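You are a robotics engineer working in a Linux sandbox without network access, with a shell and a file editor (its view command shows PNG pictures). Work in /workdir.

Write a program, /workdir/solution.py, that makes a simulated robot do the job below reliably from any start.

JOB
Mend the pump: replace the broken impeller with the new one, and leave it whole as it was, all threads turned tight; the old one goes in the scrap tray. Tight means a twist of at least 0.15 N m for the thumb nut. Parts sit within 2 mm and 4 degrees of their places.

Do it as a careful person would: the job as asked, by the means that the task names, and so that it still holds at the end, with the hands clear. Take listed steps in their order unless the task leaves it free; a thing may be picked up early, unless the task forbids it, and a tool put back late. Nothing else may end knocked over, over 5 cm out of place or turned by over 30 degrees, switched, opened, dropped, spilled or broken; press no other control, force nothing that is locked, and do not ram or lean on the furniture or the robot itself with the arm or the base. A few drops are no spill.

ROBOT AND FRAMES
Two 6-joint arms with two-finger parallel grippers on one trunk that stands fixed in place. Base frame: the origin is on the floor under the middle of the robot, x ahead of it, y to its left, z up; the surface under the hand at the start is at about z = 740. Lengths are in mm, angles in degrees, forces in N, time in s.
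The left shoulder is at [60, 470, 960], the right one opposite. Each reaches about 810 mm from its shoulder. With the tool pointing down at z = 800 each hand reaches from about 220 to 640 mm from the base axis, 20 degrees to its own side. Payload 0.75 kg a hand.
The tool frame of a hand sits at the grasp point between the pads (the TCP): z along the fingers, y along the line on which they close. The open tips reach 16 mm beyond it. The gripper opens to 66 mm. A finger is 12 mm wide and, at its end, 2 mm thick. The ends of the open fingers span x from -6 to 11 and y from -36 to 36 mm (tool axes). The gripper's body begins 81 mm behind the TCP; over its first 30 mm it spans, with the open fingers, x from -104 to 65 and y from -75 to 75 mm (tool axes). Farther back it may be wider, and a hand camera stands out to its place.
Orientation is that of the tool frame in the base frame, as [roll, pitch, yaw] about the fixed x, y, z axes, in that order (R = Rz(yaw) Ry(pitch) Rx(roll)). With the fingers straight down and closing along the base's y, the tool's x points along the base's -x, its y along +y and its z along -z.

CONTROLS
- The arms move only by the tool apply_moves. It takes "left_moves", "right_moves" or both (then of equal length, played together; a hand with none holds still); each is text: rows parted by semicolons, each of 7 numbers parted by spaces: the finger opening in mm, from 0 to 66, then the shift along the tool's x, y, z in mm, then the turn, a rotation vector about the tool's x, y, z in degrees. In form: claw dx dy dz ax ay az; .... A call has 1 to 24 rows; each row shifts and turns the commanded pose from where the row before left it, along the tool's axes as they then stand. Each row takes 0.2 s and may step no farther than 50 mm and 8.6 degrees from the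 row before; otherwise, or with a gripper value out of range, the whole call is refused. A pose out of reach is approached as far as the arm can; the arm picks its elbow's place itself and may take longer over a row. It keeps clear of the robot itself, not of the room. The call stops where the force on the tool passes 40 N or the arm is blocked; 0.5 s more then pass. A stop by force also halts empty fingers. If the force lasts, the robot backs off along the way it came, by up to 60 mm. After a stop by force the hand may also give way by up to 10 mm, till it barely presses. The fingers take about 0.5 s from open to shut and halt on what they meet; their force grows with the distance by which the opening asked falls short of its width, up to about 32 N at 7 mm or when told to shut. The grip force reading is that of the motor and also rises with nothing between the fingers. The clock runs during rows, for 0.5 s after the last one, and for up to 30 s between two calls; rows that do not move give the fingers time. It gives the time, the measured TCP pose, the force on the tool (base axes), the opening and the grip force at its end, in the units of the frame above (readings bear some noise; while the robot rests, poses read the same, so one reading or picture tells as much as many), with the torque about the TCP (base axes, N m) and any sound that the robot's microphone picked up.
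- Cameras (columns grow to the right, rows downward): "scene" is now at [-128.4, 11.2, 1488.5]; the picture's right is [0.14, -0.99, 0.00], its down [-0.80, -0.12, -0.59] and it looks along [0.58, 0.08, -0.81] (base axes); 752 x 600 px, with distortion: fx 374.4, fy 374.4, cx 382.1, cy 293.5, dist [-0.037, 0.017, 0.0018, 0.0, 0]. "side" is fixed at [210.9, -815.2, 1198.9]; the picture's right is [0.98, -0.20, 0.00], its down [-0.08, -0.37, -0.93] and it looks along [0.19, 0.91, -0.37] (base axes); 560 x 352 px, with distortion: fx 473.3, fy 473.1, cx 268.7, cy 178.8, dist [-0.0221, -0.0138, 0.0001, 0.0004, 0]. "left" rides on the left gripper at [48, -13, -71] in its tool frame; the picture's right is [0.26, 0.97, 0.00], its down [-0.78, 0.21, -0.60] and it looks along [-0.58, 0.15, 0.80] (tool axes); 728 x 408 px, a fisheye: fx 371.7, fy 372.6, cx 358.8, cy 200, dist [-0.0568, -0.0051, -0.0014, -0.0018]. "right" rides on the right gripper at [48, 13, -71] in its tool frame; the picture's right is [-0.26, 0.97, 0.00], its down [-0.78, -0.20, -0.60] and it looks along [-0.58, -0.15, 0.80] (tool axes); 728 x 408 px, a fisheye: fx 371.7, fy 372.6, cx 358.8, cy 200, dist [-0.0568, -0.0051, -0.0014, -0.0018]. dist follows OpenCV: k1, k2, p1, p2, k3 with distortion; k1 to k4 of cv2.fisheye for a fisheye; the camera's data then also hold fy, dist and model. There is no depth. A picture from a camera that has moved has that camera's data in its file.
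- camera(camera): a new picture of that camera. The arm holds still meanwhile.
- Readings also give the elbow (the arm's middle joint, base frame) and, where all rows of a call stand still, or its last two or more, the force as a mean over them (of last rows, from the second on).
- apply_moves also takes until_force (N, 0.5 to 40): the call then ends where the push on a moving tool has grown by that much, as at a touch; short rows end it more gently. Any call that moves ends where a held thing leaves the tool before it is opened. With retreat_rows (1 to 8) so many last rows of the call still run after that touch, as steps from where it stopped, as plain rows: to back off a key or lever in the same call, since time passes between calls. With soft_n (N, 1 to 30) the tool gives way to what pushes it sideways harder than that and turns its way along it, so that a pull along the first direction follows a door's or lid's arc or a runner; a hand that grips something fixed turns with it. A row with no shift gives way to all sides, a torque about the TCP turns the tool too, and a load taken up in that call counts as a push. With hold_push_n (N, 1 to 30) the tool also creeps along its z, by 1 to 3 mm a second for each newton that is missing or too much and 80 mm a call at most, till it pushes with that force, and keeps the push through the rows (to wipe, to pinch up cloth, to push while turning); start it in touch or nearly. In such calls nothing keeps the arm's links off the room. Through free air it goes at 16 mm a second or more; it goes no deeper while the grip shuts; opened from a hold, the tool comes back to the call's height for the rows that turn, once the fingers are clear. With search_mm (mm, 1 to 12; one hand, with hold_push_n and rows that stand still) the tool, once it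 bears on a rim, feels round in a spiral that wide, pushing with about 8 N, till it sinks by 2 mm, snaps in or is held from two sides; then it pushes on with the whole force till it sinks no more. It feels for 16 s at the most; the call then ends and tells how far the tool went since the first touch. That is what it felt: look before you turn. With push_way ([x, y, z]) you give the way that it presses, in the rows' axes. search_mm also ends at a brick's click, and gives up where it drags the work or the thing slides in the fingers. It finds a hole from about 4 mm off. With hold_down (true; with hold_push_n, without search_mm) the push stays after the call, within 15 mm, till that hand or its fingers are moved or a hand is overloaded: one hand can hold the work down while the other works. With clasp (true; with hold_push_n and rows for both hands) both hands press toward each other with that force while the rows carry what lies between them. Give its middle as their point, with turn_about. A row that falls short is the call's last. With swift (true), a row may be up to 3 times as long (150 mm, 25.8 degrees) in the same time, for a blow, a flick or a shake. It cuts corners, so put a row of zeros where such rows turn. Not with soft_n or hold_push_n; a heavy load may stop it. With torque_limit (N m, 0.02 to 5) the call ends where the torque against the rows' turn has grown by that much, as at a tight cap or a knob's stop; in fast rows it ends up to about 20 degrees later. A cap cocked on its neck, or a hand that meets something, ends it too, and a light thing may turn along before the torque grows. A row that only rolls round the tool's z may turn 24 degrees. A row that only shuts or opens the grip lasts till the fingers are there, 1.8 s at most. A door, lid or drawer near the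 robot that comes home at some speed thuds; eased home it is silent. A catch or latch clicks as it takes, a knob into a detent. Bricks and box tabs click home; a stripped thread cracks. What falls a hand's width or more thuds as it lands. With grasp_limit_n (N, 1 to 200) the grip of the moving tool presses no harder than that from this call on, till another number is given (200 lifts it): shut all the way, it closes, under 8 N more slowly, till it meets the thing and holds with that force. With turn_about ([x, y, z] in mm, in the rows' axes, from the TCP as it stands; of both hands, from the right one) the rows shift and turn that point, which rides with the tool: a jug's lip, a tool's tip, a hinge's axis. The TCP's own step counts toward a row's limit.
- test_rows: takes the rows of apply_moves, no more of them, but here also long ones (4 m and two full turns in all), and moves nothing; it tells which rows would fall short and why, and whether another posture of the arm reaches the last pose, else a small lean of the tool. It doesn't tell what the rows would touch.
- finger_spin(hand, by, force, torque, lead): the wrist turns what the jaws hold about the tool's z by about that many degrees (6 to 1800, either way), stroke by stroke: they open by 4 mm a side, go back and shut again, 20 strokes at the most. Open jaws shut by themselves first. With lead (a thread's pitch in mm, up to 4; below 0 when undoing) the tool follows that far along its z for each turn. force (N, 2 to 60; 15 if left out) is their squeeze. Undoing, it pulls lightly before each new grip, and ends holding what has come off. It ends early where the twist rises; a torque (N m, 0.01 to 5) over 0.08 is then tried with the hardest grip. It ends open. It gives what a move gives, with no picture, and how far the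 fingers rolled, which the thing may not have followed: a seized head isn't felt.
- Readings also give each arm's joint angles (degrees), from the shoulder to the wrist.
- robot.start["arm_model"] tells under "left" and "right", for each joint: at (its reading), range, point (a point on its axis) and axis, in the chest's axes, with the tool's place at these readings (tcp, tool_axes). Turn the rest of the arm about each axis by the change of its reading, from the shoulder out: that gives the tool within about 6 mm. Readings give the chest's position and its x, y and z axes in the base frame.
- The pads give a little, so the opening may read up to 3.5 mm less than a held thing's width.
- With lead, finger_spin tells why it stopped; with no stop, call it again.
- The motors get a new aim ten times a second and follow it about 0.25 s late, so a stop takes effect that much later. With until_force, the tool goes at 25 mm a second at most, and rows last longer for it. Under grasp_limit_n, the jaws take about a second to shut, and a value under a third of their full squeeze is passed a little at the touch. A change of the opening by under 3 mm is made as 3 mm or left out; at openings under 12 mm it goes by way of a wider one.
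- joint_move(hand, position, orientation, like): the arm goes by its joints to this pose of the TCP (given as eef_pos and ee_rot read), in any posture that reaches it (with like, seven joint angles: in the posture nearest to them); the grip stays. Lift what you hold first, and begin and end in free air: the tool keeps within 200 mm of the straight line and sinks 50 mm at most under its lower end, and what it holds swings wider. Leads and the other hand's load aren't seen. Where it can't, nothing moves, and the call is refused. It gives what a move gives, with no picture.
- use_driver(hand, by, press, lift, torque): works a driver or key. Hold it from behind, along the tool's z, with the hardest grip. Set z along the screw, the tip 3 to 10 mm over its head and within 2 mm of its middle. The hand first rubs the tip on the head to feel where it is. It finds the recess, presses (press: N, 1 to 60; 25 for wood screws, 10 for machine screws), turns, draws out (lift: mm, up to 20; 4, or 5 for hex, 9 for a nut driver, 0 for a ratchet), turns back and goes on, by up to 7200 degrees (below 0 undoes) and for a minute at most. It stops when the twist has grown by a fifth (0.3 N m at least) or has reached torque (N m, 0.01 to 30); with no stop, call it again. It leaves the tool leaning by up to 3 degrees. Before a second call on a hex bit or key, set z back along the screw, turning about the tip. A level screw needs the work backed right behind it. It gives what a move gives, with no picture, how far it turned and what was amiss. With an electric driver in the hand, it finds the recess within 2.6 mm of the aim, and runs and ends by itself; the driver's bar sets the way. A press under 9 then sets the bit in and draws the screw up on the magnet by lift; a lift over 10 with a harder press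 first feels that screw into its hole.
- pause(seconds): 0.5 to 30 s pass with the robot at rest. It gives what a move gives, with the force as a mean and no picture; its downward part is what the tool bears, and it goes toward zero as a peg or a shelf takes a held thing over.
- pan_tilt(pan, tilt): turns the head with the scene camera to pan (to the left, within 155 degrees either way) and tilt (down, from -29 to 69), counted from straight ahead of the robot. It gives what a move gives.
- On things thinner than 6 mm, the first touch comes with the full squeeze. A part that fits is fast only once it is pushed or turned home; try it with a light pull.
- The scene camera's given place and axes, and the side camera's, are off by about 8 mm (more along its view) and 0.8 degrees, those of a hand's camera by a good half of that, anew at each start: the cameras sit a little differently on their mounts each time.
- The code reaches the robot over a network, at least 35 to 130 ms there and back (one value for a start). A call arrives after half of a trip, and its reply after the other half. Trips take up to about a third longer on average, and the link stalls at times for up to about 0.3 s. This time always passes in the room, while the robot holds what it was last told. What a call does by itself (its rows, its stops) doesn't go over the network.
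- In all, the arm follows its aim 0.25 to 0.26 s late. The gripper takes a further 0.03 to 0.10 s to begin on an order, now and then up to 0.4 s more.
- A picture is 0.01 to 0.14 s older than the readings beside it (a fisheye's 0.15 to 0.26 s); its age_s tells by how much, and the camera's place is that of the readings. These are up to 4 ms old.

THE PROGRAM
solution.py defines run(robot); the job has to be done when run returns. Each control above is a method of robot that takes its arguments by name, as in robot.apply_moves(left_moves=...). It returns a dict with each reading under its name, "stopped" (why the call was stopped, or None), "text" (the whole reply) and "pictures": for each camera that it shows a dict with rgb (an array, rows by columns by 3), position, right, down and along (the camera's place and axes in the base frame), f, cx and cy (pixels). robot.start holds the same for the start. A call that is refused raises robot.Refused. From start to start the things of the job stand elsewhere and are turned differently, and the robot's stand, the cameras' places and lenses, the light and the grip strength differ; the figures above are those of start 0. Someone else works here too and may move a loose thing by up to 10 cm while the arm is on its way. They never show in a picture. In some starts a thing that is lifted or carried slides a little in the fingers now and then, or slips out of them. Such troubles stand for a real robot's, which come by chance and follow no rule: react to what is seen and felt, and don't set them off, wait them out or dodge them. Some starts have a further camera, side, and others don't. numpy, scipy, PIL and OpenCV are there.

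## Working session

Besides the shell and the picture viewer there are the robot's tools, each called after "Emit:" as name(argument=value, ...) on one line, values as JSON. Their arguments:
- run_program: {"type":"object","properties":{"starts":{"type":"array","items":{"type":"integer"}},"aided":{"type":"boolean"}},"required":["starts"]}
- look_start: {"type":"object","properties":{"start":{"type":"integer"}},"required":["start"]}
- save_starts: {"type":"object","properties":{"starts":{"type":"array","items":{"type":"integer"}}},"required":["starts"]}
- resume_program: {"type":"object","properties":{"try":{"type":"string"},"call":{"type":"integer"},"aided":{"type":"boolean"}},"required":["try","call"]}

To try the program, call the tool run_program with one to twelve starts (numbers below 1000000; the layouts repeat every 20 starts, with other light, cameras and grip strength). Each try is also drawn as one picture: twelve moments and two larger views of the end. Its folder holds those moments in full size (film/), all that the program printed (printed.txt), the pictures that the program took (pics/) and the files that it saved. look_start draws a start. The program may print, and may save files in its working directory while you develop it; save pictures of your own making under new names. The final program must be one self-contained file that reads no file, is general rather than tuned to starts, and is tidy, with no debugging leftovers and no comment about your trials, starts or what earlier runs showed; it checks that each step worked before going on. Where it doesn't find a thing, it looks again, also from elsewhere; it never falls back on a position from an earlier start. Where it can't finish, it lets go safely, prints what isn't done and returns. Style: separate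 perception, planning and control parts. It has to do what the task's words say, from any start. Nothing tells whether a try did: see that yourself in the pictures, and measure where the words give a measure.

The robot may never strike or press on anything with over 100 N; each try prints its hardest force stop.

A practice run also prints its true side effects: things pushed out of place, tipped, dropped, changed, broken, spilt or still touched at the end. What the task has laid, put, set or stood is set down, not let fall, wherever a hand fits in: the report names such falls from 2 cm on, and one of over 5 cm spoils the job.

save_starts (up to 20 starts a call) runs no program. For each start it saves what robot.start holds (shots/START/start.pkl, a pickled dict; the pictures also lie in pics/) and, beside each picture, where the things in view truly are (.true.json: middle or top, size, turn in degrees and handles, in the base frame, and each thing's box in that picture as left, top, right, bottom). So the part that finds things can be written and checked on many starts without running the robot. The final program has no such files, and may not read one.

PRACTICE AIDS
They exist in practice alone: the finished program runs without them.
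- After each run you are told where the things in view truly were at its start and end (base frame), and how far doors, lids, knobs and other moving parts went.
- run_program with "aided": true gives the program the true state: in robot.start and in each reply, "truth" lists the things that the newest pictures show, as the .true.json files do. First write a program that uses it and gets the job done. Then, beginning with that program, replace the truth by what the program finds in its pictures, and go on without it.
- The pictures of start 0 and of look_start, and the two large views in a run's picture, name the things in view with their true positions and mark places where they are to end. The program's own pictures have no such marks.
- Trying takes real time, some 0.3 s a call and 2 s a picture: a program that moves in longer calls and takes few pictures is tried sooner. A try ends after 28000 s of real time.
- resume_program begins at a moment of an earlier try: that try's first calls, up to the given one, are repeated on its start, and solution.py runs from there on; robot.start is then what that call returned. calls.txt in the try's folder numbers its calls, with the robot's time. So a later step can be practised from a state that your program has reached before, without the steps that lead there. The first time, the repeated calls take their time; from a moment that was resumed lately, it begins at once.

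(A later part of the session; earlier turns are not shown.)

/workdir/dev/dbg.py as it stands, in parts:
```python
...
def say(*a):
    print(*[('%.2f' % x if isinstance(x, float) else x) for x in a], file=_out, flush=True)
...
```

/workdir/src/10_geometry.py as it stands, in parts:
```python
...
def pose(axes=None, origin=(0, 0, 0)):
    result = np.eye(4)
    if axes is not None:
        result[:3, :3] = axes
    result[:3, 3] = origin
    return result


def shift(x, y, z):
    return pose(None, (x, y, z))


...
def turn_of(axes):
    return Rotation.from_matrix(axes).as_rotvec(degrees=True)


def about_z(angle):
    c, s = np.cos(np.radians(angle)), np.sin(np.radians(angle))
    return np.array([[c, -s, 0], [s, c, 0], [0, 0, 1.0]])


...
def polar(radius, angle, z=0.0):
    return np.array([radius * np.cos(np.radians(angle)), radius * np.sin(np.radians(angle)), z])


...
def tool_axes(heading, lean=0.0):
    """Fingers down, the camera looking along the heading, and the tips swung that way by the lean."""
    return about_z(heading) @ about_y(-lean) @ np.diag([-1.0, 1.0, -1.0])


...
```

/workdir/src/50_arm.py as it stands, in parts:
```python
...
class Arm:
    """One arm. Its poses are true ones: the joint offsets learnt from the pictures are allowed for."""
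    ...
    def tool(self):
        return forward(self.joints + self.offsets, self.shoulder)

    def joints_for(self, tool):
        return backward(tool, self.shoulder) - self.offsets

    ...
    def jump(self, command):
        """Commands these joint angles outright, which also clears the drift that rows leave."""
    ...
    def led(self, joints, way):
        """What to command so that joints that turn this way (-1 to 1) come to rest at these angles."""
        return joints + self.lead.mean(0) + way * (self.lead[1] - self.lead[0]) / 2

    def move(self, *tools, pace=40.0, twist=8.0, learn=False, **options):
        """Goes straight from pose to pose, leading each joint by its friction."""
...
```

```bash
cd /workdir && cat src/50*
```

```text
# ======================================================================================================
# Control: the arms
# ======================================================================================================


class Trouble(Exception):
    """A step did not work."""


class Arm:
    """One arm. Its poses are true ones: the joint offsets learnt from the pictures are allowed for."""

    def __init__(self, robot, side):
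        self.robot, self.side = robot, side
        self.sign = 1.0 if side == "left" else -1.0
        start = robot.start
        self.shoulder = np.array(start["chest position"]) + start["arm_model"][side]["point"][1]
        self.offsets = np.array([0.0, -1.0, 1.5, 0.0, -1.5, 0.0])
        self.take_readings(start)
        self.aim = self.read.copy()
        self.claw = 66.0
        self.halted = False
        self.lead = np.array([[-0.25, -1.2, -0.4, -0.2, -0.15, -0.3], [0.25, 0.1, 0.5, 0.2, 0.15, 0.3]])
        self.wanted = self.joints
        self.given_mount = inv(self.read) @ View(start["pictures"][side]).camera
        self.mount = self.given_mount

    def take_readings(self, reply):
        axes = Rotation.from_euler("xyz", reply[self.side + "_ee_rot"], degrees=True).as_matrix()
        self.read = pose(axes, reply[self.side + "_eef_pos"])
        self.gap = reply[self.side + "_finger_gap"]
        self.force = np.array(reply[self.side + "_force"])
        self.torque = np.array(reply[self.side + "_torque"])
        self.reply = reply
        return reply

    @property
    def joints(self):
        return backward(self.read, self.shoulder)

    @property
    def tool(self):
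        return forward(self.joints + self.offsets, self.shoulder)

    def joints_for(self, tool):
        return backward(tool, self.shoulder) - self.offsets

    def send(self, aims, claw=None, rest=0, pace=49.0, twist=8.5, **options):
        """Leads the commanded pose through these aims."""
        self.claw = self.claw if claw is None else claw
        rows, at = [], self.aim
        for aim in aims:
            whole = step_of(inv(at) @ aim)
            count = int(max(1, np.ceil(norm(whole[:3]) / pace), np.ceil(norm(whole[3:]) / twist)))
            stations = [at @ step(whole * k / count) for k in range(count + 1)]
            rows += [(self.claw, *step_of(inv(a) @ b)) for a, b in zip(stations, stations[1:])]
            at = aim
        return self.play(rows + [(self.claw, 0, 0, 0, 0, 0, 0)] * rest, **options)

    def play(self, rows, **options):
        for first in range(0, len(rows), 24):
            batch = np.round(rows[first:first + 24], 3)
            text = "; ".join(" ".join("%.3f" % value for value in row) for row in batch)
            self.take_readings(self.robot.apply_moves(**{self.side + "_moves": text}, **options))
            self.claw = batch[-1][0]
            self.halted = self.reply["stopped"] or "out of reach" in self.reply["text"]
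            if self.halted:
                self.aim, self.wanted = self.read.copy(), self.joints
                break
            for row in batch:
                self.aim = self.aim @ step(row[1:])
        return self.reply

    @property
    def command(self):
        return backward(self.aim, self.shoulder)

    def steer(self, commands, **options):
        return self.send([forward(command, self.shoulder) for command in commands], **options)

    def jump(self, command):
        """Commands these joint angles outright, which also clears the drift that rows leave."""
        aim = forward(command, self.shoulder)
        self.take_readings(self.robot.joint_move(
            hand=self.side, position=aim[:3, 3].tolist(), like=list(self.reply[self.side + "_joint angles"]),
            orientation=Rotation.from_matrix(aim[:3, :3]).as_euler("xyz", degrees=True).tolist()))
        self.halted = self.reply["stopped"]
        self.aim, self.wanted = self.read.copy() if self.halted else aim, self.joints
        return self.reply

    def led(self, joints, way):
        """What to command so that joints that turn this way (-1 to 1) come to rest at these angles."""
        return joints + self.lead.mean(0) + way * (self.lead[1] - self.lead[0]) / 2

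    def move(self, *tools, pace=40.0, twist=8.0, learn=False, **options):
        """Goes straight from pose to pose, leading each joint by its friction."""
        commands = []
        for tool in tools:
            at, begin = forward(self.wanted + self.offsets, self.shoulder), self.wanted
            whole = step_of(inv(at) @ tool)
            count = int(max(1, np.ceil(norm(whole[:3]) / pace), np.ceil(norm(whole[3:]) / twist)))
            for k in range(1, count + 1):
                before, self.wanted = self.wanted, self.joints_for(at @ step(whole * k / count))
                swing = (self.wanted - before) * count
                commands.append(self.led(self.wanted, np.clip(swing / (0.25, 0.25, 0.25, 2, 0.25, 1), -1, 1)))
        self.steer(commands, **options)
        return self.reply

    def learn_lead(self, way, gain):
        """Learns from where the joints have come to rest; way tells which of them turned, and whither."""
        trail = self.command - self.joints
        if self.joints[2] < 30:
            trail[[1, 2, 4]] = self.led(0.0, way)[[1, 2, 4]]
        self.lead += gain * (trail - self.lead) * np.array([way < 0, way > 0])
        self.lead += gain * (trail - np.clip(trail, *self.lead)) * (way == 0)
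        self.lead = self.lead.mean(0) + np.outer((-0.5, 0.5), np.clip(self.lead[1] - self.lead[0], 0.2, 2.0))

    def relax(self):
        """Takes the lead off the joints, so that they neither creep nor push."""
        self.wanted = self.joints
        self.steer([self.led(self.wanted, 0)])

    def miss(self, tool, point):
        """The turns of base, shoulder, wrist pitch and roll that would bring a point of the hand to its goal."""
        def error(joints):
            at = forward(joints + self.offsets, self.shoulder)
            return np.r_[carry(at, point) - carry(tool, point), turn_of(at[:3, :3] @ tool[:3, :3].T)[2]]

        turns, free = np.zeros(6), [0, 1, 4, 5]
        for _ in range(2):
            here = error(self.joints + turns)
            slopes = np.stack([error(self.joints + turns + 0.01 * np.eye(6)[k]) - here for k in free], 1) / 0.01
            turns[free] -= np.linalg.solve(slopes, here)
        return turns, np.r_[norm(slopes[:2, 0]), 0, 0, 0, norm(slopes[:2, 2]), 0]

    def line_up(self, tool, point=(0, 0, 0), within=0.8, yaw=2.0, height=14.0):
        """Stops above the pose so that the shoulder joint alone can bring the point down onto its goal.

        The joints stick and slip, so each one that is off takes a fresh run-up till it happens to rest right.
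        """
        rise = np.degrees(height / norm((tool[:3, 3] - self.shoulder)[:2]))
        raised = self.joints_for(tool) - (0, rise, 0, 0, 0, 0)
        run_up = np.array([2.0, -2.2, -2.0, 0.0, 3.0, 3.0])
        self.move(forward(raised + self.offsets, self.shoulder), pace=15)
        command, again = self.led(raised, -np.sign(run_up)), np.ones(6, bool)
        for attempt in range(12):
            self.jump(command + run_up * again)
            self.jump(command)
            if self.halted:
                break
            if attempt == 0:
                self.learn_lead(-np.sign(run_up), 0.4)
            turns, levers = self.miss(tool, point)
            slack = 1 + 0.06 * attempt
            again = np.abs(turns) * (levers / within + (0, 0, 0, 0, 0, 1 / yaw)) > slack
            if not again.any():
                break
            command += again * turns * np.clip(np.abs(turns) / 0.4, 0.4, 0.85)
        self.wanted = self.joints
        return attempt

    def lower(self, depth):
        """Goes down with the shoulder joint alone."""
        command, wanted = self.command, self.joints
        wanted[1] += np.degrees(depth / norm((self.tool[:3, 3] - self.shoulder)[:2]))
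        turns = np.array([0, self.led(wanted, 1)[1] - command[1], 0, 0, 0, 0])
        self.wanted, count = wanted, int(depth / 3) + 2
        if JM: self.jump(command + turns); self.wanted = wanted; return
        return self.steer([command + turns * (k + 1) / count for k in range(count)])

    def settle(self, tool, point=(0, 0, 0), **options):
        attempt = self.line_up(tool, point, **options)
        self.lower(carry(self.tool, point)[2] - carry(tool, point)[2])
        self.lead[1, 1] += 0.5 * np.clip(self.wanted[1] - self.joints[1], -0.5, 0.5)
        return np.r_[carry(self.tool, point) - carry(tool, point), attempt]

    def grip(self, claw, **options):
        return self.send([], claw=claw, rest=3, **options)

    def look(self):
        view = View(self.robot.camera(camera=self.side)["pictures"][self.side])
        self.read = view.camera @ inv(self.given_mount)
        view.camera = self.tool @ self.mount
        view.cover_up([carry(inv(self.mount), hull) for hull in finger_hulls(self.gap)])
        return view

    def calibrate(self):
        """Learns how the camera sits on the hand."""
        self.take_readings(self.robot.pause(seconds=0.5))
        view = View(self.robot.camera(camera=self.side)["pictures"][self.side])
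        self.given_mount = inv(self.read) @ view.camera
        fit = find_fingers(view, self.read, self.gap)
        if fit.good(0.7, 80):
            self.mount = inv(fit.frame) @ view.camera
        return fit.good(0.7, 80)


class Calibration:
    """A Kalman filter over the joint offsets of both arms and the pump's place, fed by sightings of the pump."""

    def __init__(self, arms, pump):
        self.arms = arms
        self.place = np.r_[pump[:2, 3], bearing(pump[:, 0])]
        self.doubt = np.diag(np.square([1, 1, 1, 2.5, 2.5, 2.5] * 2 + [12, 12, 5]))

    @property
    def pump(self):
        return upright(self.place[0], self.place[1], TABLE, self.place[2])

    def learn(self, arm, view, fit):
        first = 6 * self.arms.index(arm)
        slots = np.r_[first:first + 6, 12:15]
        local, joints, middle = inv(view.camera) @ fit.frame, arm.joints, shift(0, 0, 100)

        def mismatch(state):
            seen = forward(joints + state[:6], arm.shoulder) @ arm.mount @ local
            return step_of(inv(upright(state[6], state[7], TABLE, state[8]) @ middle) @ seen @ middle)

        self.doubt += np.diag(np.square([0.03] * 12 + [0.3, 0.3, 0.1]))
        prior = np.r_[self.arms[0].offsets, self.arms[1].offsets, self.place]
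        state = prior.copy()
        for _ in range(3):
            error = mismatch(state[slots])
            slopes = np.zeros((6, 15))
            slopes[:, slots] = np.stack([mismatch(state[slots] + 0.01 * axis) - error for axis in np.eye(9)], 1) / 0.01
            gain = self.doubt @ slopes.T @ inv(slopes @ self.doubt @ slopes.T + doubt_of(1.0, 1.0, 0.35, 0.3))
            state = prior - gain @ (error + slopes @ (prior - state))
        self.doubt -= gain @ slopes @ self.doubt
        self.arms[0].offsets, self.arms[1].offsets, self.place = state[:6], state[6:12], state[12:]
        view.camera = arm.tool @ arm.mount
        fit.frame = view.camera @ local
```

```bash
cd /workdir && for f in dev/build.py dev/b.sh dev/o.sh dev/stage.py dev/dbg.py dev/e1.py dev/e5.py dev/e6.py dev/e7.py dev/e8.py dev/e9.py dev/e10.py dev/e11.py dev/e12.py dev/logwrap.py dev/lib.py dev/load.py dev/mont.py; do echo "#### $f"; cat $f; done
```

```text
#### dev/build.py
import sys,glob
s=''.join(open(f).read() for f in sorted(glob.glob('/workdir/src/*.py')))
for f in sys.argv[1:]: s+='\n\n'+open(f).read()
open('/workdir/solution.py','w').write(s.rstrip('\n')+'\n')
#### dev/b.sh
#!/bin/bash
cd /workdir; python3 dev/build.py dev/dbg.py dev/e1.py dev/stage.py $(for n in "$@"; do echo dev/$n.py; done) dev/logwrap.py && python3 -m py_compile solution.py
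#### dev/o.sh
#!/bin/bash
cd /workdir; d=$(ls -d runs/* | tail -1); echo $d; cut -c1-${1:-260} $d/dev.txt
#### dev/stage.py
import pickle, glob, os, types
def _key(r): return '%.1f_%.0f' % (r['time'], r['left_eef_pos'][2] + r['right_eef_pos'][2])
def _dump(S, name):
    d = {}
    for k, v in vars(S).items():
        if isinstance(v, Arm): d[k] = ('arm', {a: b for a, b in vars(v).items() if a not in ('robot', 'reply')})
        elif isinstance(v, Calibration): d[k] = ('cal', {a: b for a, b in vars(v).items() if a != 'arms'})
        elif k != 'robot': d[k] = ('val', v)
    return d
def stages(robot, *fs):
    S = types.SimpleNamespace(robot=robot); fs = list(fs)
    if robot.start['time'] > 0:
        name, d = pickle.load(open(max([f for f in glob.glob('/workdir/ckpt/*') if abs(float(os.path.basename(f).split('_')[0]) - robot.start['time']) < 2.5], key=os.path.getmtime), 'rb'))
        for k, (t, v) in d.items():
            o = v if t == 'val' else object.__new__(Arm if t == 'arm' else Calibration)
            if t != 'val': vars(o).update(v)
            if t == 'arm': o.robot = robot; o.take_readings(robot.start)
            setattr(S, k, o)
        S.cal.arms = [S.L, S.R]
        names = [f.__name__ for f in fs]
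        if name in names: fs = fs[names.index(name) + 1:]
    base = getattr(S, 'calls', 0)
    for f in fs:
        say('==', f.__name__); f(S)
        r = robot.pause(seconds=0.5); S.L.take_readings(r); S.R.take_readings(r)
        S.calls = base + len(robot.log) - 1
        pickle.dump((f.__name__, _dump(S, f.__name__)), open('/workdir/ckpt/' + _key(r), 'wb'))
        say('CHECKPOINT', f.__name__, 'calls', S.calls, 'time', r['time'])
def peek(S, names=('thumb nut', 'pump motor'), cam=None):
    r = S.robot.camera(camera=cam or S.A.side)
    say('    truth', [(t['name'].split()[-1][:3], [int(c) for c in t['centre']], t['yaw'], t['tilt']) for n in names for t in truth(r, n)])
    return r
def roll(A, angle, claw, rise=0.0, pre=1, post=1, rate=23.9, **kw):
    n = int(np.ceil(abs(angle) / rate)); z = [claw, 0, 0, 0, 0, 0, 0]
    return A.play([z] * pre + [[claw, 0, 0, -rise / n, 0, 0, angle / n]] * n + [z] * post, **kw)
def over(f, p, heading, lean=0):
    return pose(tool_axes(heading, lean), carry(f, p))
#### dev/dbg.py
np.set_printoptions(precision=2, suppress=True, linewidth=200)
_out = open('dev.txt', 'w')
def say(*a):
    print(*[('%.2f' % x if isinstance(x, float) else x) for x in a], file=_out, flush=True)
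def overlay(view, items, name=None, sc=2):
    im = cv2.resize(view.rgb[:, :, ::-1], None, fx=sc, fy=sc, interpolation=cv2.INTER_CUBIC)
    for c in cv2.findContours(cv2.resize(view.blind, None, fx=sc, fy=sc), cv2.RETR_LIST, cv2.CHAIN_APPROX_NONE)[0]:
        cv2.polylines(im, [c], True, (255, 0, 255), 1)
    for k, (shape, frame) in enumerate(items):
        P, px, n = view.outline(shape, frame)
        for p in px[view.shows(px)]:
            q = (p + .5) * sc - .5
            cv2.circle(im, (int(q[0] * 16), int(q[1] * 16)), 16, [(0, 255, 0), (255, 255, 0), (0, 255, 255)][k % 3], -1, cv2.LINE_AA, 4)
    if name: cv2.imwrite(name + '.jpg', im, [cv2.IMWRITE_JPEG_QUALITY, 92])
    return im
def truth(r, name): return [t for t in r['truth'] if t['name'] == name and 'centre' in t]
def brief(r):
    return '; '.join(l for l in r['text'].split('\n') if not any(w in l for w in ('joint angles', 'elbow', 'chest', 'head pan', 'left_', 'right_', 'joints allow')))
def state(arm, tag=''):
    say(tag, 'p', arm.tool[:3, 3], 'F', arm.force, 'Tq', arm.torque, 'gap', arm.gap, 'gf', arm.reply[arm.side + '_finger_force'], brief(arm.reply))
#### dev/e1.py
def whole(nuts=(0, 1, 2), cover=True):
    s = BASE.plus(COVER, shift(0, 0, FLANGE)) if cover else MOTOR
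    for k in nuts: s = s.plus(NUT, shift(*(STUDS[k] + (0, 0, NUT_SEAT))))
    return s
def setup(robot):
    L, R = Arm(robot, 'left'), Arm(robot, 'right')
    m = truth(robot.start, 'pump motor')[0]
    cal = Calibration([L, R], upright(m['centre'][0], m['centre'][1], TABLE, m['yaw']))
    for a in (L, R):
        a.move(pose(tool_axes(0), (350, a.sign * 330, 1000)), rest=2); say('calib', a.calibrate(), step_of(inv(a.given_mount) @ a.mount))
    return L, R, cal
_n = [0]
def sight(arm, cal, shape, save=True):
    v = arm.look(); f = locate(v, shape, cal.pump, camera_doubt(v, cal.pump, 6, 2.5) + doubt_of(1, 1, .1, 1), 0.6)
    _n[0] += 1
    if save: overlay(v, [(shape, f.frame)], 'ov%02d' % _n[0])
    d = step_of(inv(cal.pump) @ f.frame)
    if f.good(0.4): cal.learn(arm, v, f)
    say('sight', _n[0], f.share, f.count, 'innov', d, 'after', step_of(inv(cal.pump) @ f.frame), 'off', arm.offsets)
    return v, f
def things(robot, arm, names=('thumb nut', 'pump motor')):
    r = robot.camera(camera='scene')
    say('   truth', [(t['name'][-6:], t['centre'], t['yaw'], t['tilt']) for n in names for t in truth(r, n)])
def run(robot):
    L, R, cal = setup(robot); A = R
    p = cal.pump[:3, 3]; az = bearing(p - A.shoulder)
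    for back, z, dy in ((60, 950, 0), (50, 900, 50), (50, 900, -50)):
        A.move(pose(tool_axes(az + dy), p - polar(back, az + dy) + (0, 0, z - TABLE)), rest=2); sight(A, cal, whole())
    k = 2
    at = lambda f, h: f @ pose(inv(f[:3, :3]) @ f[:3, :3] @ about_z(-cal.place[2]) @ tool_axes(az), STUDS[k] + (0, 0, h))
    A.move(at(cal.pump, 140), claw=40, rest=2); say('settle', A.settle(at(cal.pump, 140)))
    v, f = sight(A, cal, whole())
    A.move(at(f.frame, 115), pace=12, rest=2); say('settle', A.settle(at(f.frame, 115)))
    v, f = sight(A, cal, whole()); say('rel', step_of(inv(at(f.frame, 115)) @ A.tool))
    say('settle', A.settle(at(f.frame, 115))); state(A, 'before')
    A.grip(0, grasp_limit_n=20); state(A, 'shut'); A.look()
    for i in range(6):
        A.take_readings(robot.finger_spin(hand=A.side, by=-360, force=20, lead=-1.0)); state(A, 'spin'); things(robot, A); A.look()
#### dev/e5.py
def s_setup(S):
    S.L, S.R, S.cal = setup(S.robot); A = S.A = S.R; cal = S.cal
    p = cal.pump[:3, 3]; az = bearing(p - A.shoulder)
    for back, z, dy in ((60, 950, 0), (50, 900, 50), (50, 900, -50)):
        A.move(pose(tool_axes(az + dy), p - polar(back, az + dy) + (0, 0, z - TABLE)), rest=2); sight(A, cal, whole(), False)
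    del S.A
def undo(S, A, k, nuts, spot):
    cal = S.cal; S.A = A
    az = bearing(carry(cal.pump, STUDS[k]) - A.shoulder); rad = bearing(carry(cal.pump, STUDS[k]) - cal.pump[:3, 3])
    h = az + (rad - az + 90) % 180 - 90
    A.move(shift(0, 0, 40) @ A.tool); A.move(over(cal.pump, STUDS[k] + (0, 0, 145), h), claw=36, rest=2)
    v, f = sight(A, cal, whole(nuts), False)
    T = over(f.frame, STUDS[k] + (0, 0, 116), h)
    say('settle', A.settle(T), 'lag', A.lag); A.relax()
    roll(A, -wrap(A.joints[5] - 160) % 360 if False else 160 - A.joints[5], 34)
    for i in range(8):
        roll(A, -320, 0, rise=0.7, grasp_limit_n=20); state(A, 'turned %d' % i)
        if i < 7: roll(A, 320, 34)
    peek(S)
    roll(A, -A.joints[5], 34); A.grip(0)
    up = A.tool
    A.move(shift(0, 0, 16) @ up, pace=4); state(A, 'lift'); A.move(shift(0, 0, 50) @ up, pace=15, rest=2); peek(S)
    G = pose(tool_axes(bearing(np.array(spot) - A.shoulder[:2])), (*spot, TABLE + 41))
    A.move(shift(0, 0, 120) @ G, pace=25); A.move(shift(0, 0, 12) @ G, pace=20, rest=2); state(A, 'hover'); peek(S)
    A.play([[0] * 7] * 8, hold_push_n=2); state(A, 'down'); say(A.reply['text'][-300:]); say('aim', A.aim[:3, 3], 'read', A.read[:3, 3]); peek(S)
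    A.grip(40); state(A, 'open'); A.send([shift(0, 0, 30) @ A.aim], pace=10); state(A, 'up30'); say('aim', A.aim[:3, 3], 'read', A.read[:3, 3]); peek(S)
    del S.A
def s_nut2(S): undo(S, S.R, 2, (0, 1, 2), (330, -170))
def run(robot): stages(robot, s_setup, s_nut2)
#### dev/e6.py
def in_hand(A, shape, guess, doubt, name=None):
    v = A.look(); f = locate(v, shape, A.tool @ guess, doubt)
    if name: overlay(v, [(shape, f.frame)], name)
    say('in hand', f.share, f.count, step_of(inv(A.tool @ guess) @ f.frame), 'sd', np.sqrt(np.diag(f.spread)))
    return inv(A.tool) @ f.frame
def s_pick(S):
    A = S.R; S.A = A; N = upright(330, -171, TABLE); h = bearing(N[:3, 3] - A.shoulder)
    A.move(over(N, (0, 0, 75), h), claw=40, rest=2)
    v = A.look(); f = locate(v, NUT, N, doubt_of(4, 1.5, .7, .01)); say('nut', f.share, f.count, step_of(f.frame)); overlay(v, [(NUT, f.frame)], 'a')
    N = upright(*f.frame[:2, 3], TABLE); G = over(N, (0, 0, 42), h); say('settle', A.settle(G)); A.relax()
    A.grip(0, grasp_limit_n=20); state(A, 'grip'); held = inv(A.tool) @ N
    A.move(shift(0, 0, 130) @ G, pace=20, rest=2)
    S.held = in_hand(A, NUT, held, doubt_of(2, 2, 3, .01), 'b'); peek(S); say('tool', step_of(A.tool), 'nut', step_of(A.tool @ S.held))
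    del S.A
def s_try(S):
    A = S.A = S.R; cal = S.cal; k = 2
    az = bearing(carry(cal.pump, STUDS[k]) - A.shoulder); rad = bearing(carry(cal.pump, STUDS[k]) - cal.pump[:3, 3]); h = az + (rad - az + 90) % 180 - 90
    def goal(f, z, off=(0, 0)):
        T = over(f, STUDS[k] + (0, 0, z), h); foot = carry(T, S.held[:3, 3])
        return shift(*(T[:3, 3] - foot + (*off, 0))) @ T
    A.move(goal(cal.pump, 125), rest=2)
    v = A.look(); v.cover_up([carry(inv(A.mount) @ S.held, [polar(12, a, z) for a in range(0, 360, 30) for z in (0, 36)])])
    f = locate(v, whole((0, 1)), cal.pump, camera_doubt(v, cal.pump, 2, 1) + doubt_of(1, 1, .1, 1)); say('pump', f.share, f.count, step_of(inv(cal.pump) @ f.frame)); overlay(v, [(whole((0, 1)), f.frame)], 'c')
    for off in ((0, 0),):
        e = A.settle(goal(f.frame, 94, off)); 
        zs = []
        for z in (88, 82, 77):
            A.move(goal(f.frame, z, off), pace=2); zs.append(carry(inv(f.frame) @ A.tool, S.held[:3, 3]) - STUDS[k])
        say('off', off, 'e', e, 'feet', *zs, 'F', A.force); peek(S)
        
        S.once = 1
    del S.A
def run(robot): stages(robot, s_setup, s_nut2, s_pick, s_try)
#### dev/e7.py
def s_screw(S):
    A = S.A = S.R; cal = S.cal; k = 2
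    A.relax(); A.grip(36); peek(S); A.move(shift(0, 0, 25) @ A.tool, pace=10, rest=2)
    v, f = sight(A, cal, whole((0, 1)), False)
    az = bearing(carry(cal.pump, STUDS[k]) - A.shoulder); rad = bearing(carry(cal.pump, STUDS[k]) - cal.pump[:3, 3]); h = az + (rad - az + 90) % 180 - 90
    say('settle', A.settle(over(f.frame, STUDS[k] + (0, 0, 119), h))); A.relax()
    roll(A, -160 - A.joints[5], 34)
    for i in range(6):
        roll(A, 320, 0, rise=-0.7, grasp_limit_n=12); state(A, 'turned %d' % i); peek(S)
        roll(A, -320, 34)
    del S.A
def s_tight(S):
    A = S.A = S.R
    def tq(tag):
        t = [A.torque[2]] + [A.take_readings(S.robot.pause(seconds=0.5))[A.side + '_torque'][2] for _ in range(3)]
        say(tag, 'j5 %.1f' % A.joints[5], 'aim %.1f' % backward(A.aim, A.shoulder)[5], 'tq', np.array(t), 'gap', A.gap); peek(S)
    A.grip(0, grasp_limit_n=18); state(A, 'grip')
    roll(A, 100, 0, pre=0, torque_limit=0.08); state(A, 'free'); tq('free')
    roll(A, 220, 0, pre=0, torque_limit=0.08); state(A, 'seat'); tq('seat')
    A.grip(34); A.grip(0, grasp_limit_n=200); state(A, 'hard'); tq('hard')
    for i in range(6):
        roll(A, 1.0, 0, pre=0, post=0); tq('step')
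    roll(A, 15, 0, pre=0, post=0, rate=1.5, torque_limit=0.3); state(A, 'slow'); tq('slow')
    A.grip(34); roll(A, -20, 34); A.grip(0); tq('regrip')
    for i in range(8):
        roll(A, -1.0, 0, pre=0, post=0); tq('undo')
    del S.A
def run(robot): stages(robot, s_setup, s_nut2, s_pick, s_try, s_screw, s_tight)
#### dev/e8.py
def undo(S, A, k, nuts, spot):
    cal = S.cal; S.A = A
    az = bearing(carry(cal.pump, STUDS[k]) - A.shoulder); rad = bearing(carry(cal.pump, STUDS[k]) - cal.pump[:3, 3])
    h = az + (rad - az + 90) % 180 - 90
    A.move(pose(A.tool[:3, :3], (*A.tool[:2, 3], 900))); A.move(over(cal.pump, STUDS[k] + (0, 0, 150), h), claw=36, rest=2)
    v, f = sight(A, cal, whole(nuts), False)
    T = over(f.frame, STUDS[k] + (0, 0, 116), h)
    say('settle', A.settle(T), 'lag', A.lag); A.relax(); j = A.joints[5]
    roll(A, 160 - j, 34)
    for i in range(8):
        roll(A, -320, 0, rise=0.6, grasp_limit_n=20); state(A, 'turned %d' % i)
        if i < 7: roll(A, 320, 34)
    roll(A, j - A.joints[5], 34); A.grip(0)
    up = A.tool
    A.move(shift(0, 0, 16) @ up, pace=4); state(A, 'lift'); A.move(shift(0, 0, 60) @ up, pace=15, rest=2)
    held = in_hand(A, NUT, inv(up) @ upright(*up[:2, 3], TABLE + 78.5), doubt_of(2, 3, 3, .01))
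    G = pose(tool_axes(bearing(np.array(spot) - A.shoulder[:2])), (*spot, TABLE + held[2, 3]))
    A.move(pose(G[:3, :3], (*spot, 915)), pace=25); A.move(shift(0, 0, 10) @ G, pace=20); A.move(shift(0, 0, -2) @ G, pace=3); state(A, 'down'); A.relax()
    A.grip(44); A.move(shift(0, 0, 30) @ A.tool, pace=10); peek(S)
    del S.A
def s_nut01(S):
    undo(S, S.R, 0, (0, 1), (330, -240)); undo(S, S.R, 1, (1,), (330, -310))
def s_cover(S):
    A = S.A = S.R; cal = S.cal; h = bearing(cal.pump[:3, 3] - A.shoulder); names = ('pump cover', 'pump motor', 'broken impeller')
    A.move(pose(A.tool[:3, :3], (*A.tool[:2, 3], 920)))
    for dy, back, z in ((70, 40, 170), (-70, 40, 170), (0, 0, 165)):
        A.move(shift(*-polar(back, h + dy)) @ over(cal.pump, (0, 0, z), h + dy), claw=60, rest=2); v, f = sight(A, cal, whole(()), False)
    say('settle', A.settle(over(f.frame, (0, 0, 126), h))); A.relax(); A.grip(0, grasp_limit_n=25); state(A, 'grip'); up = A.tool; A.look()
    for dz in (4, 8, 14, 24, 34):
        A.move(shift(0, 0, dz) @ up, pace=3, rest=2); state(A, 'lift'); peek(S, names)
    A.move(shift(0, 0, 70) @ up, pace=15, rest=2); state(A, 'up'); peek(S, names)
    G = pose(tool_axes(50), (400, -130, TABLE + up[2, 3] - TABLE - FLANGE))
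    G = pose(tool_axes(50), (410, -135, up[2, 3] - FLANGE))
    A.move(pose(G[:3, :3], (*G[:2, 3], 930)), pace=25); A.move(shift(0, 0, 15) @ G, pace=15, rest=2); peek(S, names)
    for dz in (6, 0, -5):
        A.move(shift(0, 0, dz) @ G, pace=3, rest=2); state(A, 'down'); peek(S, names)
    A.relax(); A.grip(60); A.move(shift(0, 0, 60) @ A.tool, pace=10); peek(S, names)
    del S.A
def s_views(S):
    A = S.A = S.R; cal = S.cal; names = ('pump cover', 'pump motor', 'broken impeller')
    A.move(pose(A.tool[:3, :3], (*A.tool[:2, 3], 900)), claw=66)
    for p, z0 in ((cal.pump[:3, 3], 865), (np.array([410, -135, 740]), 830)):
        h = bearing(p - A.shoulder)
        A.move(pose(tool_axes(h), (*p[:2], 905)))
        for dy, back, z, lean in ((0, 0, 0, 0), (0, 30, 30, 0), (0, 50, 10, 25), (60, 20, 10, 0), (120, 20, 10, 0), (60, 20, 50, 0), (-60, 20, 10, 0), (-120, 20, 10, 0), (-160, 20, 40, 0)):
            A.move(pose(tool_axes(h + dy, lean), (*(p - polar(back, h + dy))[:2], z0 + z)), rest=2); A.look()
        A.move(pose(tool_axes(h - 60), (*p[:2], 905)))
    del S.A
def run(robot): stages(robot, s_setup, s_nut2, s_nut01, s_cover, s_views)
#### dev/e9.py
def s_old(S):
    A = S.A = S.R; cal = S.cal; names = ('pump motor', 'broken impeller'); h = bearing(cal.pump[:3, 3] - A.shoulder)
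    sh = MOTOR.plus(OLD_IMPELLER, shift(0, 0, IMPELLER_SEAT))
    A.move(over(cal.pump, (0, 0, 135), h), claw=30, rest=2); v, f = sight(A, cal, sh, False)
    say('settle', A.settle(over(f.frame, (0, 0, 102), h))); A.relax(); A.grip(0, grasp_limit_n=200); state(A, 'grip'); up = A.tool; peek(S, names)
    for dz in (3, 6, 9, 12, 15, 18, 22, 26, 32):
        A.move(shift(0, 0, dz) @ up, pace=2, rest=2, learn=False); state(A, 'lift %d' % dz); peek(S, names)
    A.move(shift(0, 0, 60) @ up, pace=15, rest=2); state(A, 'up'); peek(S, names)
    for dy, back, z, lean in ((0, 30, 0, 0), (60, 30, 0, 0), (-60, 30, 0, 0), (0, 50, 0, 25)):
        A.move(pose(tool_axes(h + dy, lean), (*(cal.pump[:3, 3] - polar(back, h + dy))[:2], 875 + z)), rest=2); A.look()
    del S.A
def run(robot): stages(robot, s_setup, s_nut2, s_nut01, s_cover, s_views, s_old)
#### dev/e10.py
def s_scrap(S):
    A = S.A = S.R; cal = S.cal; names = ('scrap tray', 'broken impeller'); say('lag', A.lag); A.lag = np.array([0.0, -0.5, 0.0, 0.0, 0.0, 0.0])
    A.move(pose(A.tool[:3, :3], (*A.tool[:2, 3], 900)))
    p = np.array([505, -222, 744.]); h = bearing(p - A.shoulder)
    A.move(pose(tool_axes(h), (*p[:2], 900)), rest=2); A.look()
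    A.move(pose(tool_axes(h), (*p[:2], 790)), pace=20, rest=2); peek(S, names)
    A.move(pose(tool_axes(h), (*p[:2], 744 + 32 - 2)), pace=4, rest=2); state(A, 'down'); peek(S, names); A.relax(); A.grip(30); A.move(shift(0, 0, 110) @ A.tool, pace=20); peek(S, names)
    p = cal.pump[:3, 3]; h = bearing(p - A.shoulder)
    A.move(pose(tool_axes(h), (*p[:2], 900)), claw=66)
    for dy, back, z, lean in ((0, 0, -15, 0), (0, 30, -10, 25), (90, 10, -10, 0), (-90, 10, -10, 0), (-170, 10, -10, 0)):
        A.move(pose(tool_axes(h + dy, lean), (*(p - polar(back, h + dy))[:2], 865 + z)), rest=2); A.look()
    A.move(pose(tool_axes(h - 60), (*p[:2], 920)), pose(tool_axes(20), (350, -330, 1000)))
    del S.A
def s_see_new(S):
    A = S.A = S.L; cal = S.cal; p = cal.pump[:3, 3]; az = bearing(p - A.shoulder)
    for back, z, dy in ((60, 950, 0), (50, 900, 50), (50, 900, -50)):
        A.move(pose(tool_axes(az + dy), p - polar(back, az + dy) + (0, 0, z - TABLE)), rest=2); sight(A, cal, MOTOR, False)
    p = np.array([309, 265, 746.]); h = bearing(p - A.shoulder)
    A.move(pose(tool_axes(h), (*p[:2], 900)), rest=2); A.look()
    for dy, back, z, lean in ((0, 0, 0, 0), (0, 30, 0, 25), (90, 10, 0, 0), (-90, 10, 0, 0), (-160, 10, 0, 0), (0, 0, 20, 0)):
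        A.move(pose(tool_axes(h + dy, lean), (*(p - polar(back, h + dy))[:2], 800 + z)), rest=2); A.look()
    del S.A
def run(robot): stages(robot, s_old, s_scrap, s_see_new)
#### dev/e11.py
def hull_of(held, r, z0, z1): return carry(held, [polar(r, a, z) for a in range(0, 360, 20) for z in (z0, z1)])
def s_pick_new(S):
    A = S.A = S.L; cal = S.cal; p = cal.pump[:3, 3]; az = bearing(p - A.shoulder); names = ('pump motor', 'new impeller')
    for back, z, dy in ((60, 950, 0), (50, 900, 50), (50, 900, -50)):
        A.move(pose(tool_axes(az + dy), p - polar(back, az + dy) + (0, 0, z - TABLE)), rest=2); sight(A, cal, MOTOR, False)
    N = upright(309, 265, 746, 24); h = bearing(N[:3, 3] - A.shoulder)
    A.move(over(N, (0, 0, 160), h), claw=34); A.move(over(N, (0, 0, 60), h), rest=2)
    v = A.look(); f = locate(v, NEW_IMPELLER, N, doubt_of(4, 2, .7, 4)); say('imp', f.share, f.count, step_of(f.frame), np.sqrt(np.diag(f.spread))); overlay(v, [(NEW_IMPELLER, f.frame)], 'a')
    N = upright(*f.frame[:2, 3], 746, bearing(f.frame[:, 0])); G = over(N, (0, 0, 31), h); say('settle', A.settle(G)); A.relax()
    A.grip(0, grasp_limit_n=200); state(A, 'grip'); held = inv(A.tool) @ N; peek(S, names)
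    A.move(shift(0, 0, 130) @ G, pace=20, rest=2)
    S.held = in_hand(A, NEW_IMPELLER, held, doubt_of(2, 2, 3, 3), 'b'); peek(S, names); say('tool', step_of(A.tool), 'imp', step_of(A.tool @ S.held))
    del S.A
def both(S, A, shape, hulls, target, name=None):
    cal = S.cal
    v = A.look(); g = locate(v, shape, A.tool @ S.held, doubt_of(.7, .7, 1.5, 1.5)); S.held = inv(A.tool) @ g.frame
    v.cover_up([carry(inv(A.mount), hull_of(S.held, *h)) for h in hulls])
    f = locate(v, target, cal.pump, camera_doubt(v, cal.pump, 2, 1) + doubt_of(1, 1, .1, 1))
    if name: overlay(v, [(target, f.frame)], name)
    say('   both', g.share, g.count, f.share, f.count, 'rel', step_of(inv(f.frame) @ g.frame))
    return f.frame
def s_try_new(S):
    A = S.A = S.L; cal = S.cal; h = bearing(cal.pump[:3, 3] - A.shoulder); names = ('pump motor', 'new impeller')
    def goal(f, z, off=(0, 0)):
        T = over(f, (0, 0, z), h); foot = carry(T, S.held[:3, 3])
        return shift(*(T[:3, 3] - foot + (*off, 0))) @ T
    A.move(goal(cal.pump, 125), rest=2); A.move(goal(cal.pump, 95), rest=2)
    for off in ((0, 0), (1, 0), (0, 1.5), (-2, 0), (0, -2.5), (3, 0), (0, 0)):
        F = both(S, A, NEW_IMPELLER, [(23, 0, 14), (8, 0, 22)], MOTOR, 'c')
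        e = A.settle(goal(F, 89, off)); F = both(S, A, NEW_IMPELLER, [(23, 0, 14), (8, 0, 22)], MOTOR); zs = []; T = goal(F, 89); T = shift(*(A.tool[:2, 3] - T[:2, 3]), 0) @ T
        for z in (83, 77):
            A.move(shift(0, 0, z - 89) @ T, pace=2, learn=False); zs.append(carry(inv(F) @ A.tool, S.held[:3, 3]))
        say('off', off, 'e', e, 'feet', *zs, 'F', A.force, brief(A.reply)); both(S, A, NEW_IMPELLER, [(23, 0, 14), (8, 0, 22)], MOTOR); peek(S, names)
        A.move(shift(0, 0, 6) @ T, pace=4, rest=2, learn=False); say('   ', brief(A.reply))
    del S.A
def run(robot): stages(robot, s_old, s_scrap, s_pick_new, s_try_new)
#### dev/e12.py
def run(robot):
    global JM
    for side in ('right', 'left'):
        A = Arm(robot, side); A.offsets[:] = 0; az = -A.sign * 5
        def at(r, z, lean=0): return pose(tool_axes(az, lean), A.shoulder * (1, 1, 0) + polar(r, az, z))
        A.move(at(400, 1000), learn=True); A.move(at(500, 900), learn=True)
        for r, lean in ((500, 0), (560, 0), (578, 0), (646, 23)) if side == 'right' else ((540, 0),):
          for JM in (1, 0):
            T = at(r, 865, lean); A.move(at(r, 885, lean), learn=True); rel = lambda G: about_z(-az) @ (A.tool[:3, 3] - G[:3, 3])
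            E, D, N = [], [], []
            for k in range(4):
                N.append(int(A.settle(T, within=.35, yaw=.3)[3])); E.append(np.r_[rel(T), turn_of(A.tool[:3, :3] @ T[:3, :3].T)[2]])
                A.lower(7); d = rel(T); D.append((d[0] + d[2] * (865 - 960) / r, d[1], d[2] - E[-1][2]))
            say(side, r, JM, N, *np.round(E, 1), 'dips', *np.round(D, 1))
          say('   lead', *A.lead.round(1))
#### dev/logwrap.py


import pickle as _pk, traceback as _tb
class _Log:
    def __init__(s, robot):
        s._r = robot; s.start = robot.start; s.Refused = robot.Refused; s.tag = None
        s.log = [('start', {}, s._slim(robot.start), None)]
    def _slim(s, r):
        o = {k: v for k, v in r.items() if k != 'pictures'}
        o['pictures'] = {c: {k: v for k, v in p.items() if k != 'rgb'} for c, p in r.get('pictures', {}).items()}
        return o
    def __getattr__(s, name):
        f = getattr(s._r, name)
        def g(**kw):
            r = f(**kw); s.log.append((name, kw, s._slim(r), s.tag)); return r
        return g
_run = run
def run(robot):
    w = _Log(robot)
    try:
        _run(w)
    except Exception:
        print(_tb.format_exc())
    finally:
        _pk.dump(w.log, open('log.pkl', 'wb'))
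#### dev/lib.py
import glob,pickle,json,sys,os
sys.path.insert(0,'/workdir/dev')
exec(''.join(open(f).read() for f in sorted(glob.glob('/workdir/src/*.py'))))
from load import *
np.set_printoptions(precision=2, suppress=True, linewidth=200)
def shot(n):
    s=pickle.load(open(f'/workdir/shots/{n}/start.pkl','rb')); t={}
    for f in glob.glob(f'/workdir/shots/{n}/pics/*.true.json'):
        for q in json.load(open(f))['things']:
            if 'centre' in q and not any(o['centre']==q['centre'] for o in t.get(q['name'],[])): t.setdefault(q['name'],[]).append(q)
    return s,t
def overlay(view, items, sc=2):
    im = cv2.resize(view.rgb[:, :, ::-1], None, fx=sc, fy=sc, interpolation=cv2.INTER_CUBIC)
    for k, (shape, frame) in enumerate(items):
        P, px, n = view.outline(shape, frame)
        for p in px[view.shows(px)]:
            q = (p + .5) * sc - .5
            cv2.circle(im, (int(q[0] * 16), int(q[1] * 16)), 16, [(0, 255, 0), (255, 255, 0), (0, 255, 255)][k % 3], -1, cv2.LINE_AA, 4)
    return im
#### dev/load.py
import pickle,glob,cv2,os
def load(run):
    """list of (name, kwargs, reply, tag); pictures get their rgb lazily through 'file'"""
    run=run if os.path.isdir(run) else sorted(glob.glob(f'/workdir/runs/{run}*'))[-1]
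    log=pickle.load(open(glob.glob(run+'/**/log.pkl',recursive=True)[0],'rb'))
    files={}
    for f in sorted(glob.glob(run+'/pics/*.png'),key=lambda f:int(os.path.basename(f).split('_')[0])):
        files.setdefault(os.path.basename(f)[:-4].split('_',1)[1],[]).append(f)
    need={}
    for e in log:
        for c,p in e[2]['pictures'].items(): need.setdefault(c,[]).append(p)
    for c,ps in need.items():
        for p,f in zip(ps[::-1],files.get(c,[])[::-1]): p['file']=f
    return log
def pic(p):
    q=dict(p); q['rgb']=cv2.imread(p['file'])[:,:,::-1].copy(); return q
#### dev/mont.py
import sys,cv2,numpy as np,os
# usage: mont.py out cols scale file[:x0,y0,x1,y1] ...
out=sys.argv[1]; cols=int(sys.argv[2]); sc=float(sys.argv[3]); ims=[]
for a in sys.argv[4:]:
    f,*c=a.split(':'); im=cv2.imread(f)
    if c: x0,y0,x1,y1=map(int,c[0].split(',')); im=im[y0:y1,x0:x1]
    im=cv2.resize(im,None,fx=sc,fy=sc,interpolation=cv2.INTER_CUBIC if sc>=1 else cv2.INTER_AREA)
    cv2.putText(im,os.path.basename(f)[:-4],(4,14),0,0.45,(0,255,255),1); ims.append(im)
h=max(i.shape[0] for i in ims); w=max(i.shape[1] for i in ims)
ims=[np.pad(i,((0,h-i.shape[0]),(0,w-i.shape[1]),(0,0))) for i in ims]
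while len(ims)%cols: ims.append(np.zeros_like(ims[0]))
cv2.imwrite(out,np.vstack([np.hstack(ims[k:k+cols]) for k in range(0,len(ims),cols)]))
```

View /workdir/start0/pics/000_scene.png

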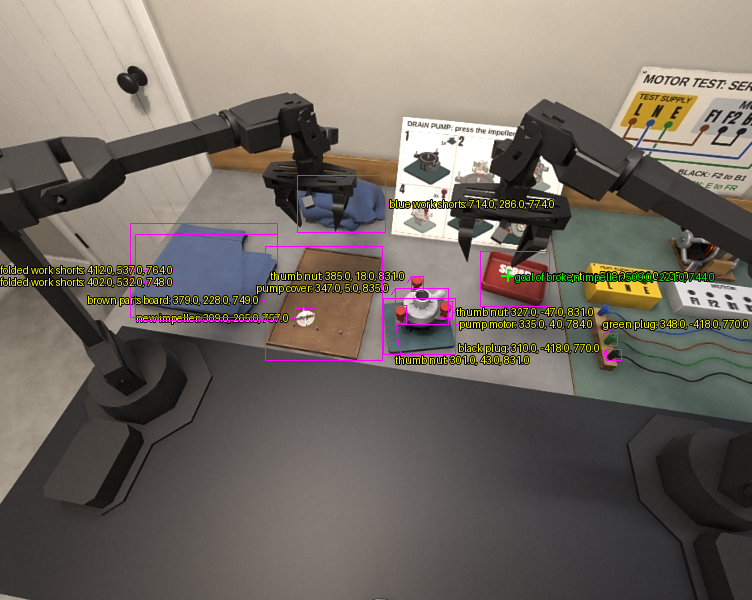

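```bash
cd /workdir && cat > dev/e12.py <<'EOF'
def run(robot):
    for side in ('right',):
        A = Arm(robot, side); A.offsets[:] = 0; az = -A.sign * 5
        def at(r, z, lean=0): return pose(tool_axes(az, lean), A.shoulder * (1, 1, 0) + polar(r, az, z))
        A.move(at(400, 1000)); A.move(at(500, 900))
        for r, lean in ((480, 0), (570, 0), (640, 23)):
            T = at(r, 865, lean); A.move(at(r, 895, lean))
            rel = lambda G: np.r_[about_z(-az) @ (A.tool[:3, 3] - G[:3, 3]), turn_of(A.tool[:3, :3] @ G[:3, :3].T)[2]]
            side_run = np.array([3., 0, 0, 3, 0, 3])
            def cmd(dz, flat=False):
                j = A.joints_for(shift(0, 0, dz) @ T); way = np.sign(j - A.joints_for(shift(0, 0, dz + 20) @ T)) * (0, 1, 1, 0, 1, 0) - np.sign(side_run)
                return A.led(j, way)
            for name, apex, dz in (('B30', 30, 0), ('B30', 30, -7), ('B15', 15, 0), ('B60', 60, 0)):
                E, P, D = [], [], []
                for k in range(6):
                    A.jump(cmd(apex + 25) + side_run); A.jump(cmd(apex)); P.append(rel(shift(0, 0, apex) @ T))
                    c = cmd(dz); c[[0, 3, 5]] = A.led(A.joints, 0)[[0, 3, 5]]
                    A.jump(c); E.append(rel(shift(0, 0, dz) @ T))
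                    if dz == 0 and apex == 30:
                        c2 = cmd(-7); c2[[0, 3, 5]] = c[[0, 3, 5]]; A.jump(c2); D.append(rel(shift(0, 0, -7) @ T) - E[-1])
                say(r, name, dz, 'apex', np.mean(P, 0), np.std(P, 0), 'end', np.mean(E, 0), np.std(E, 0), *(('dip', np.mean(D, 0), np.std(D, 0)) if D else ()))
EOF
dev/b.sh e12
```

```text
(no output)
```

Emit:
run_program(starts=[0,11], aided=true)

```text
start 0: the program ran to its end; ended at 221 s after 239 calls; force stops 0; side effects: none; picture: runs/029_start0/film.png
truly, at the start (base frame, mm): pump motor middle [335.0, 4.0, 784.0], turned -74.0 degrees; pump cover middle [347.0, 5.0, 835.0], turned -74.0 degrees; new impeller middle [309.0, 265.0, 757.0], turned 24.0 degrees; thumb nut middle [385.0, 18.0, 831.0], turned -74.0 degrees; thumb nut middle [301.0, 43.0, 831.0], turned -74.0 degrees; thumb nut middle [327.0, -47.0, 831.0], turned -74.0 degrees; broken impeller middle [334.0, 5.0, 822.0], turned -74.0 degrees; scrap tray top [509.0, -221.0, 744.0], turned 78.0 degrees; brown parts board middle [379.0, 228.0, 749.0], turned -91.0 degrees; scrap tray middle [509.0, -221.0, 755.0], turned -102.0 degrees; folded work shorts middle [412.0, 537.0, 764.0], turned -89.0 degrees; folded work shorts middle [402.0, 532.0, 748.0], turned -91.0 degrees; blue work shorts middle [714.0, 286.0, 774.0], its own corners (two of the hem, then the upper outer ends) [[668.0, 296.0, 741.0], [677.0, 167.0, 741.0], [781.0, 168.0, 745.0], [807.0, 316.0, 742.0]], the middle of its top edge [734.0, 211.0, 741.0], 18% lying open; black plug middle [310.0, -418.0, 770.0], turned -90.0 degrees; green plug middle [348.0, -418.0, 770.0], turned -90.0 degrees
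truly, at the end (base frame, mm): pump motor middle [335.0, 4.0, 784.0], turned -74.0 degrees; pump cover middle [347.0, 5.0, 835.0], turned -74.0 degrees; new impeller middle [309.0, 265.0, 757.0], turned 24.0 degrees; thumb nut middle [385.0, 18.0, 831.0], turned -74.0 degrees; thumb nut middle [301.0, 43.0, 831.0], turned -74.0 degrees; thumb nut middle [327.0, -47.0, 831.0], turned -74.0 degrees; scrap tray top [509.0, -221.0, 744.0], turned 78.0 degrees; brown parts board middle [379.0, 228.0, 749.0], turned -91.0 degrees; blue plug middle [424.0, -418.0, 770.0], turned -90.0 degrees; scrap tray middle [509.0, -221.0, 755.0], turned -102.0 degrees; brown plug middle [386.0, -418.0, 770.0], turned -90.0 degrees; pump leaflet middle [718.0, -102.0, 873.0], turned -90.0 degrees; green plug middle [348.0, -418.0, 770.0], turned -90.0 degrees; black plug middle [310.0, -418.0, 770.0], turned -90.0 degrees; folded work shorts middle [412.0, 537.0, 764.0], turned -89.0 degrees; folded work shorts middle [402.0, 532.0, 748.0], turned -91.0 degrees

start 11: the program ran to its end; ended at 226 s after 239 calls; force stops 0; side effects: none; picture: runs/029_start11/film.png
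truly, at the start (base frame, mm): pump motor middle [550.0, -130.0, 784.0], turned -41.0 degrees; pump cover middle [560.0, -122.0, 835.0], turned -41.0 degrees; new impeller middle [494.0, 127.0, 757.0], turned 122.0 degrees; thumb nut middle [584.0, -91.0, 831.0], turned -41.0 degrees; thumb nut middle [500.0, -116.0, 831.0], turned -41.0 degrees; thumb nut middle [572.0, -177.0, 831.0], turned -41.0 degrees; scrap tray top [543.0, -339.0, 744.0], turned 66.0 degrees; brown parts board middle [450.0, 90.0, 749.0], turned -90.0 degrees; scrap tray middle [543.0, -339.0, 755.0], turned -114.0 degrees; black plug middle [360.0, -568.0, 770.0], turned -90.0 degrees; green plug middle [398.0, -568.0, 770.0], turned -90.0 degrees
truly, at the end (base frame, mm): pump motor middle [550.0, -130.0, 784.0], turned -41.0 degrees; pump cover middle [560.0, -122.0, 835.0], turned -41.0 degrees; new impeller middle [494.0, 127.0, 757.0], turned 122.0 degrees; thumb nut middle [584.0, -91.0, 831.0], turned -41.0 degrees; thumb nut middle [500.0, -116.0, 831.0], turned -41.0 degrees; thumb nut middle [572.0, -177.0, 831.0], turned -41.0 degrees; scrap tray top [543.0, -339.0, 744.0], turned 66.0 degrees; pump leaflet middle [769.0, -244.0, 873.0], turned -90.0 degrees; scrap tray middle [543.0, -339.0, 755.0], turned -114.0 degrees; blue plug middle [474.0, -568.0, 770.0], turned -90.0 degrees; brown plug middle [436.0, -568.0, 770.0], turned -90.0 degrees; green plug middle [398.0, -568.0, 770.0], turned -90.0 degrees; brown parts board middle [450.0, 90.0, 749.0], turned -90.0 degrees; black plug middle [360.0, -568.0, 770.0], turned -90.0 degrees
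```

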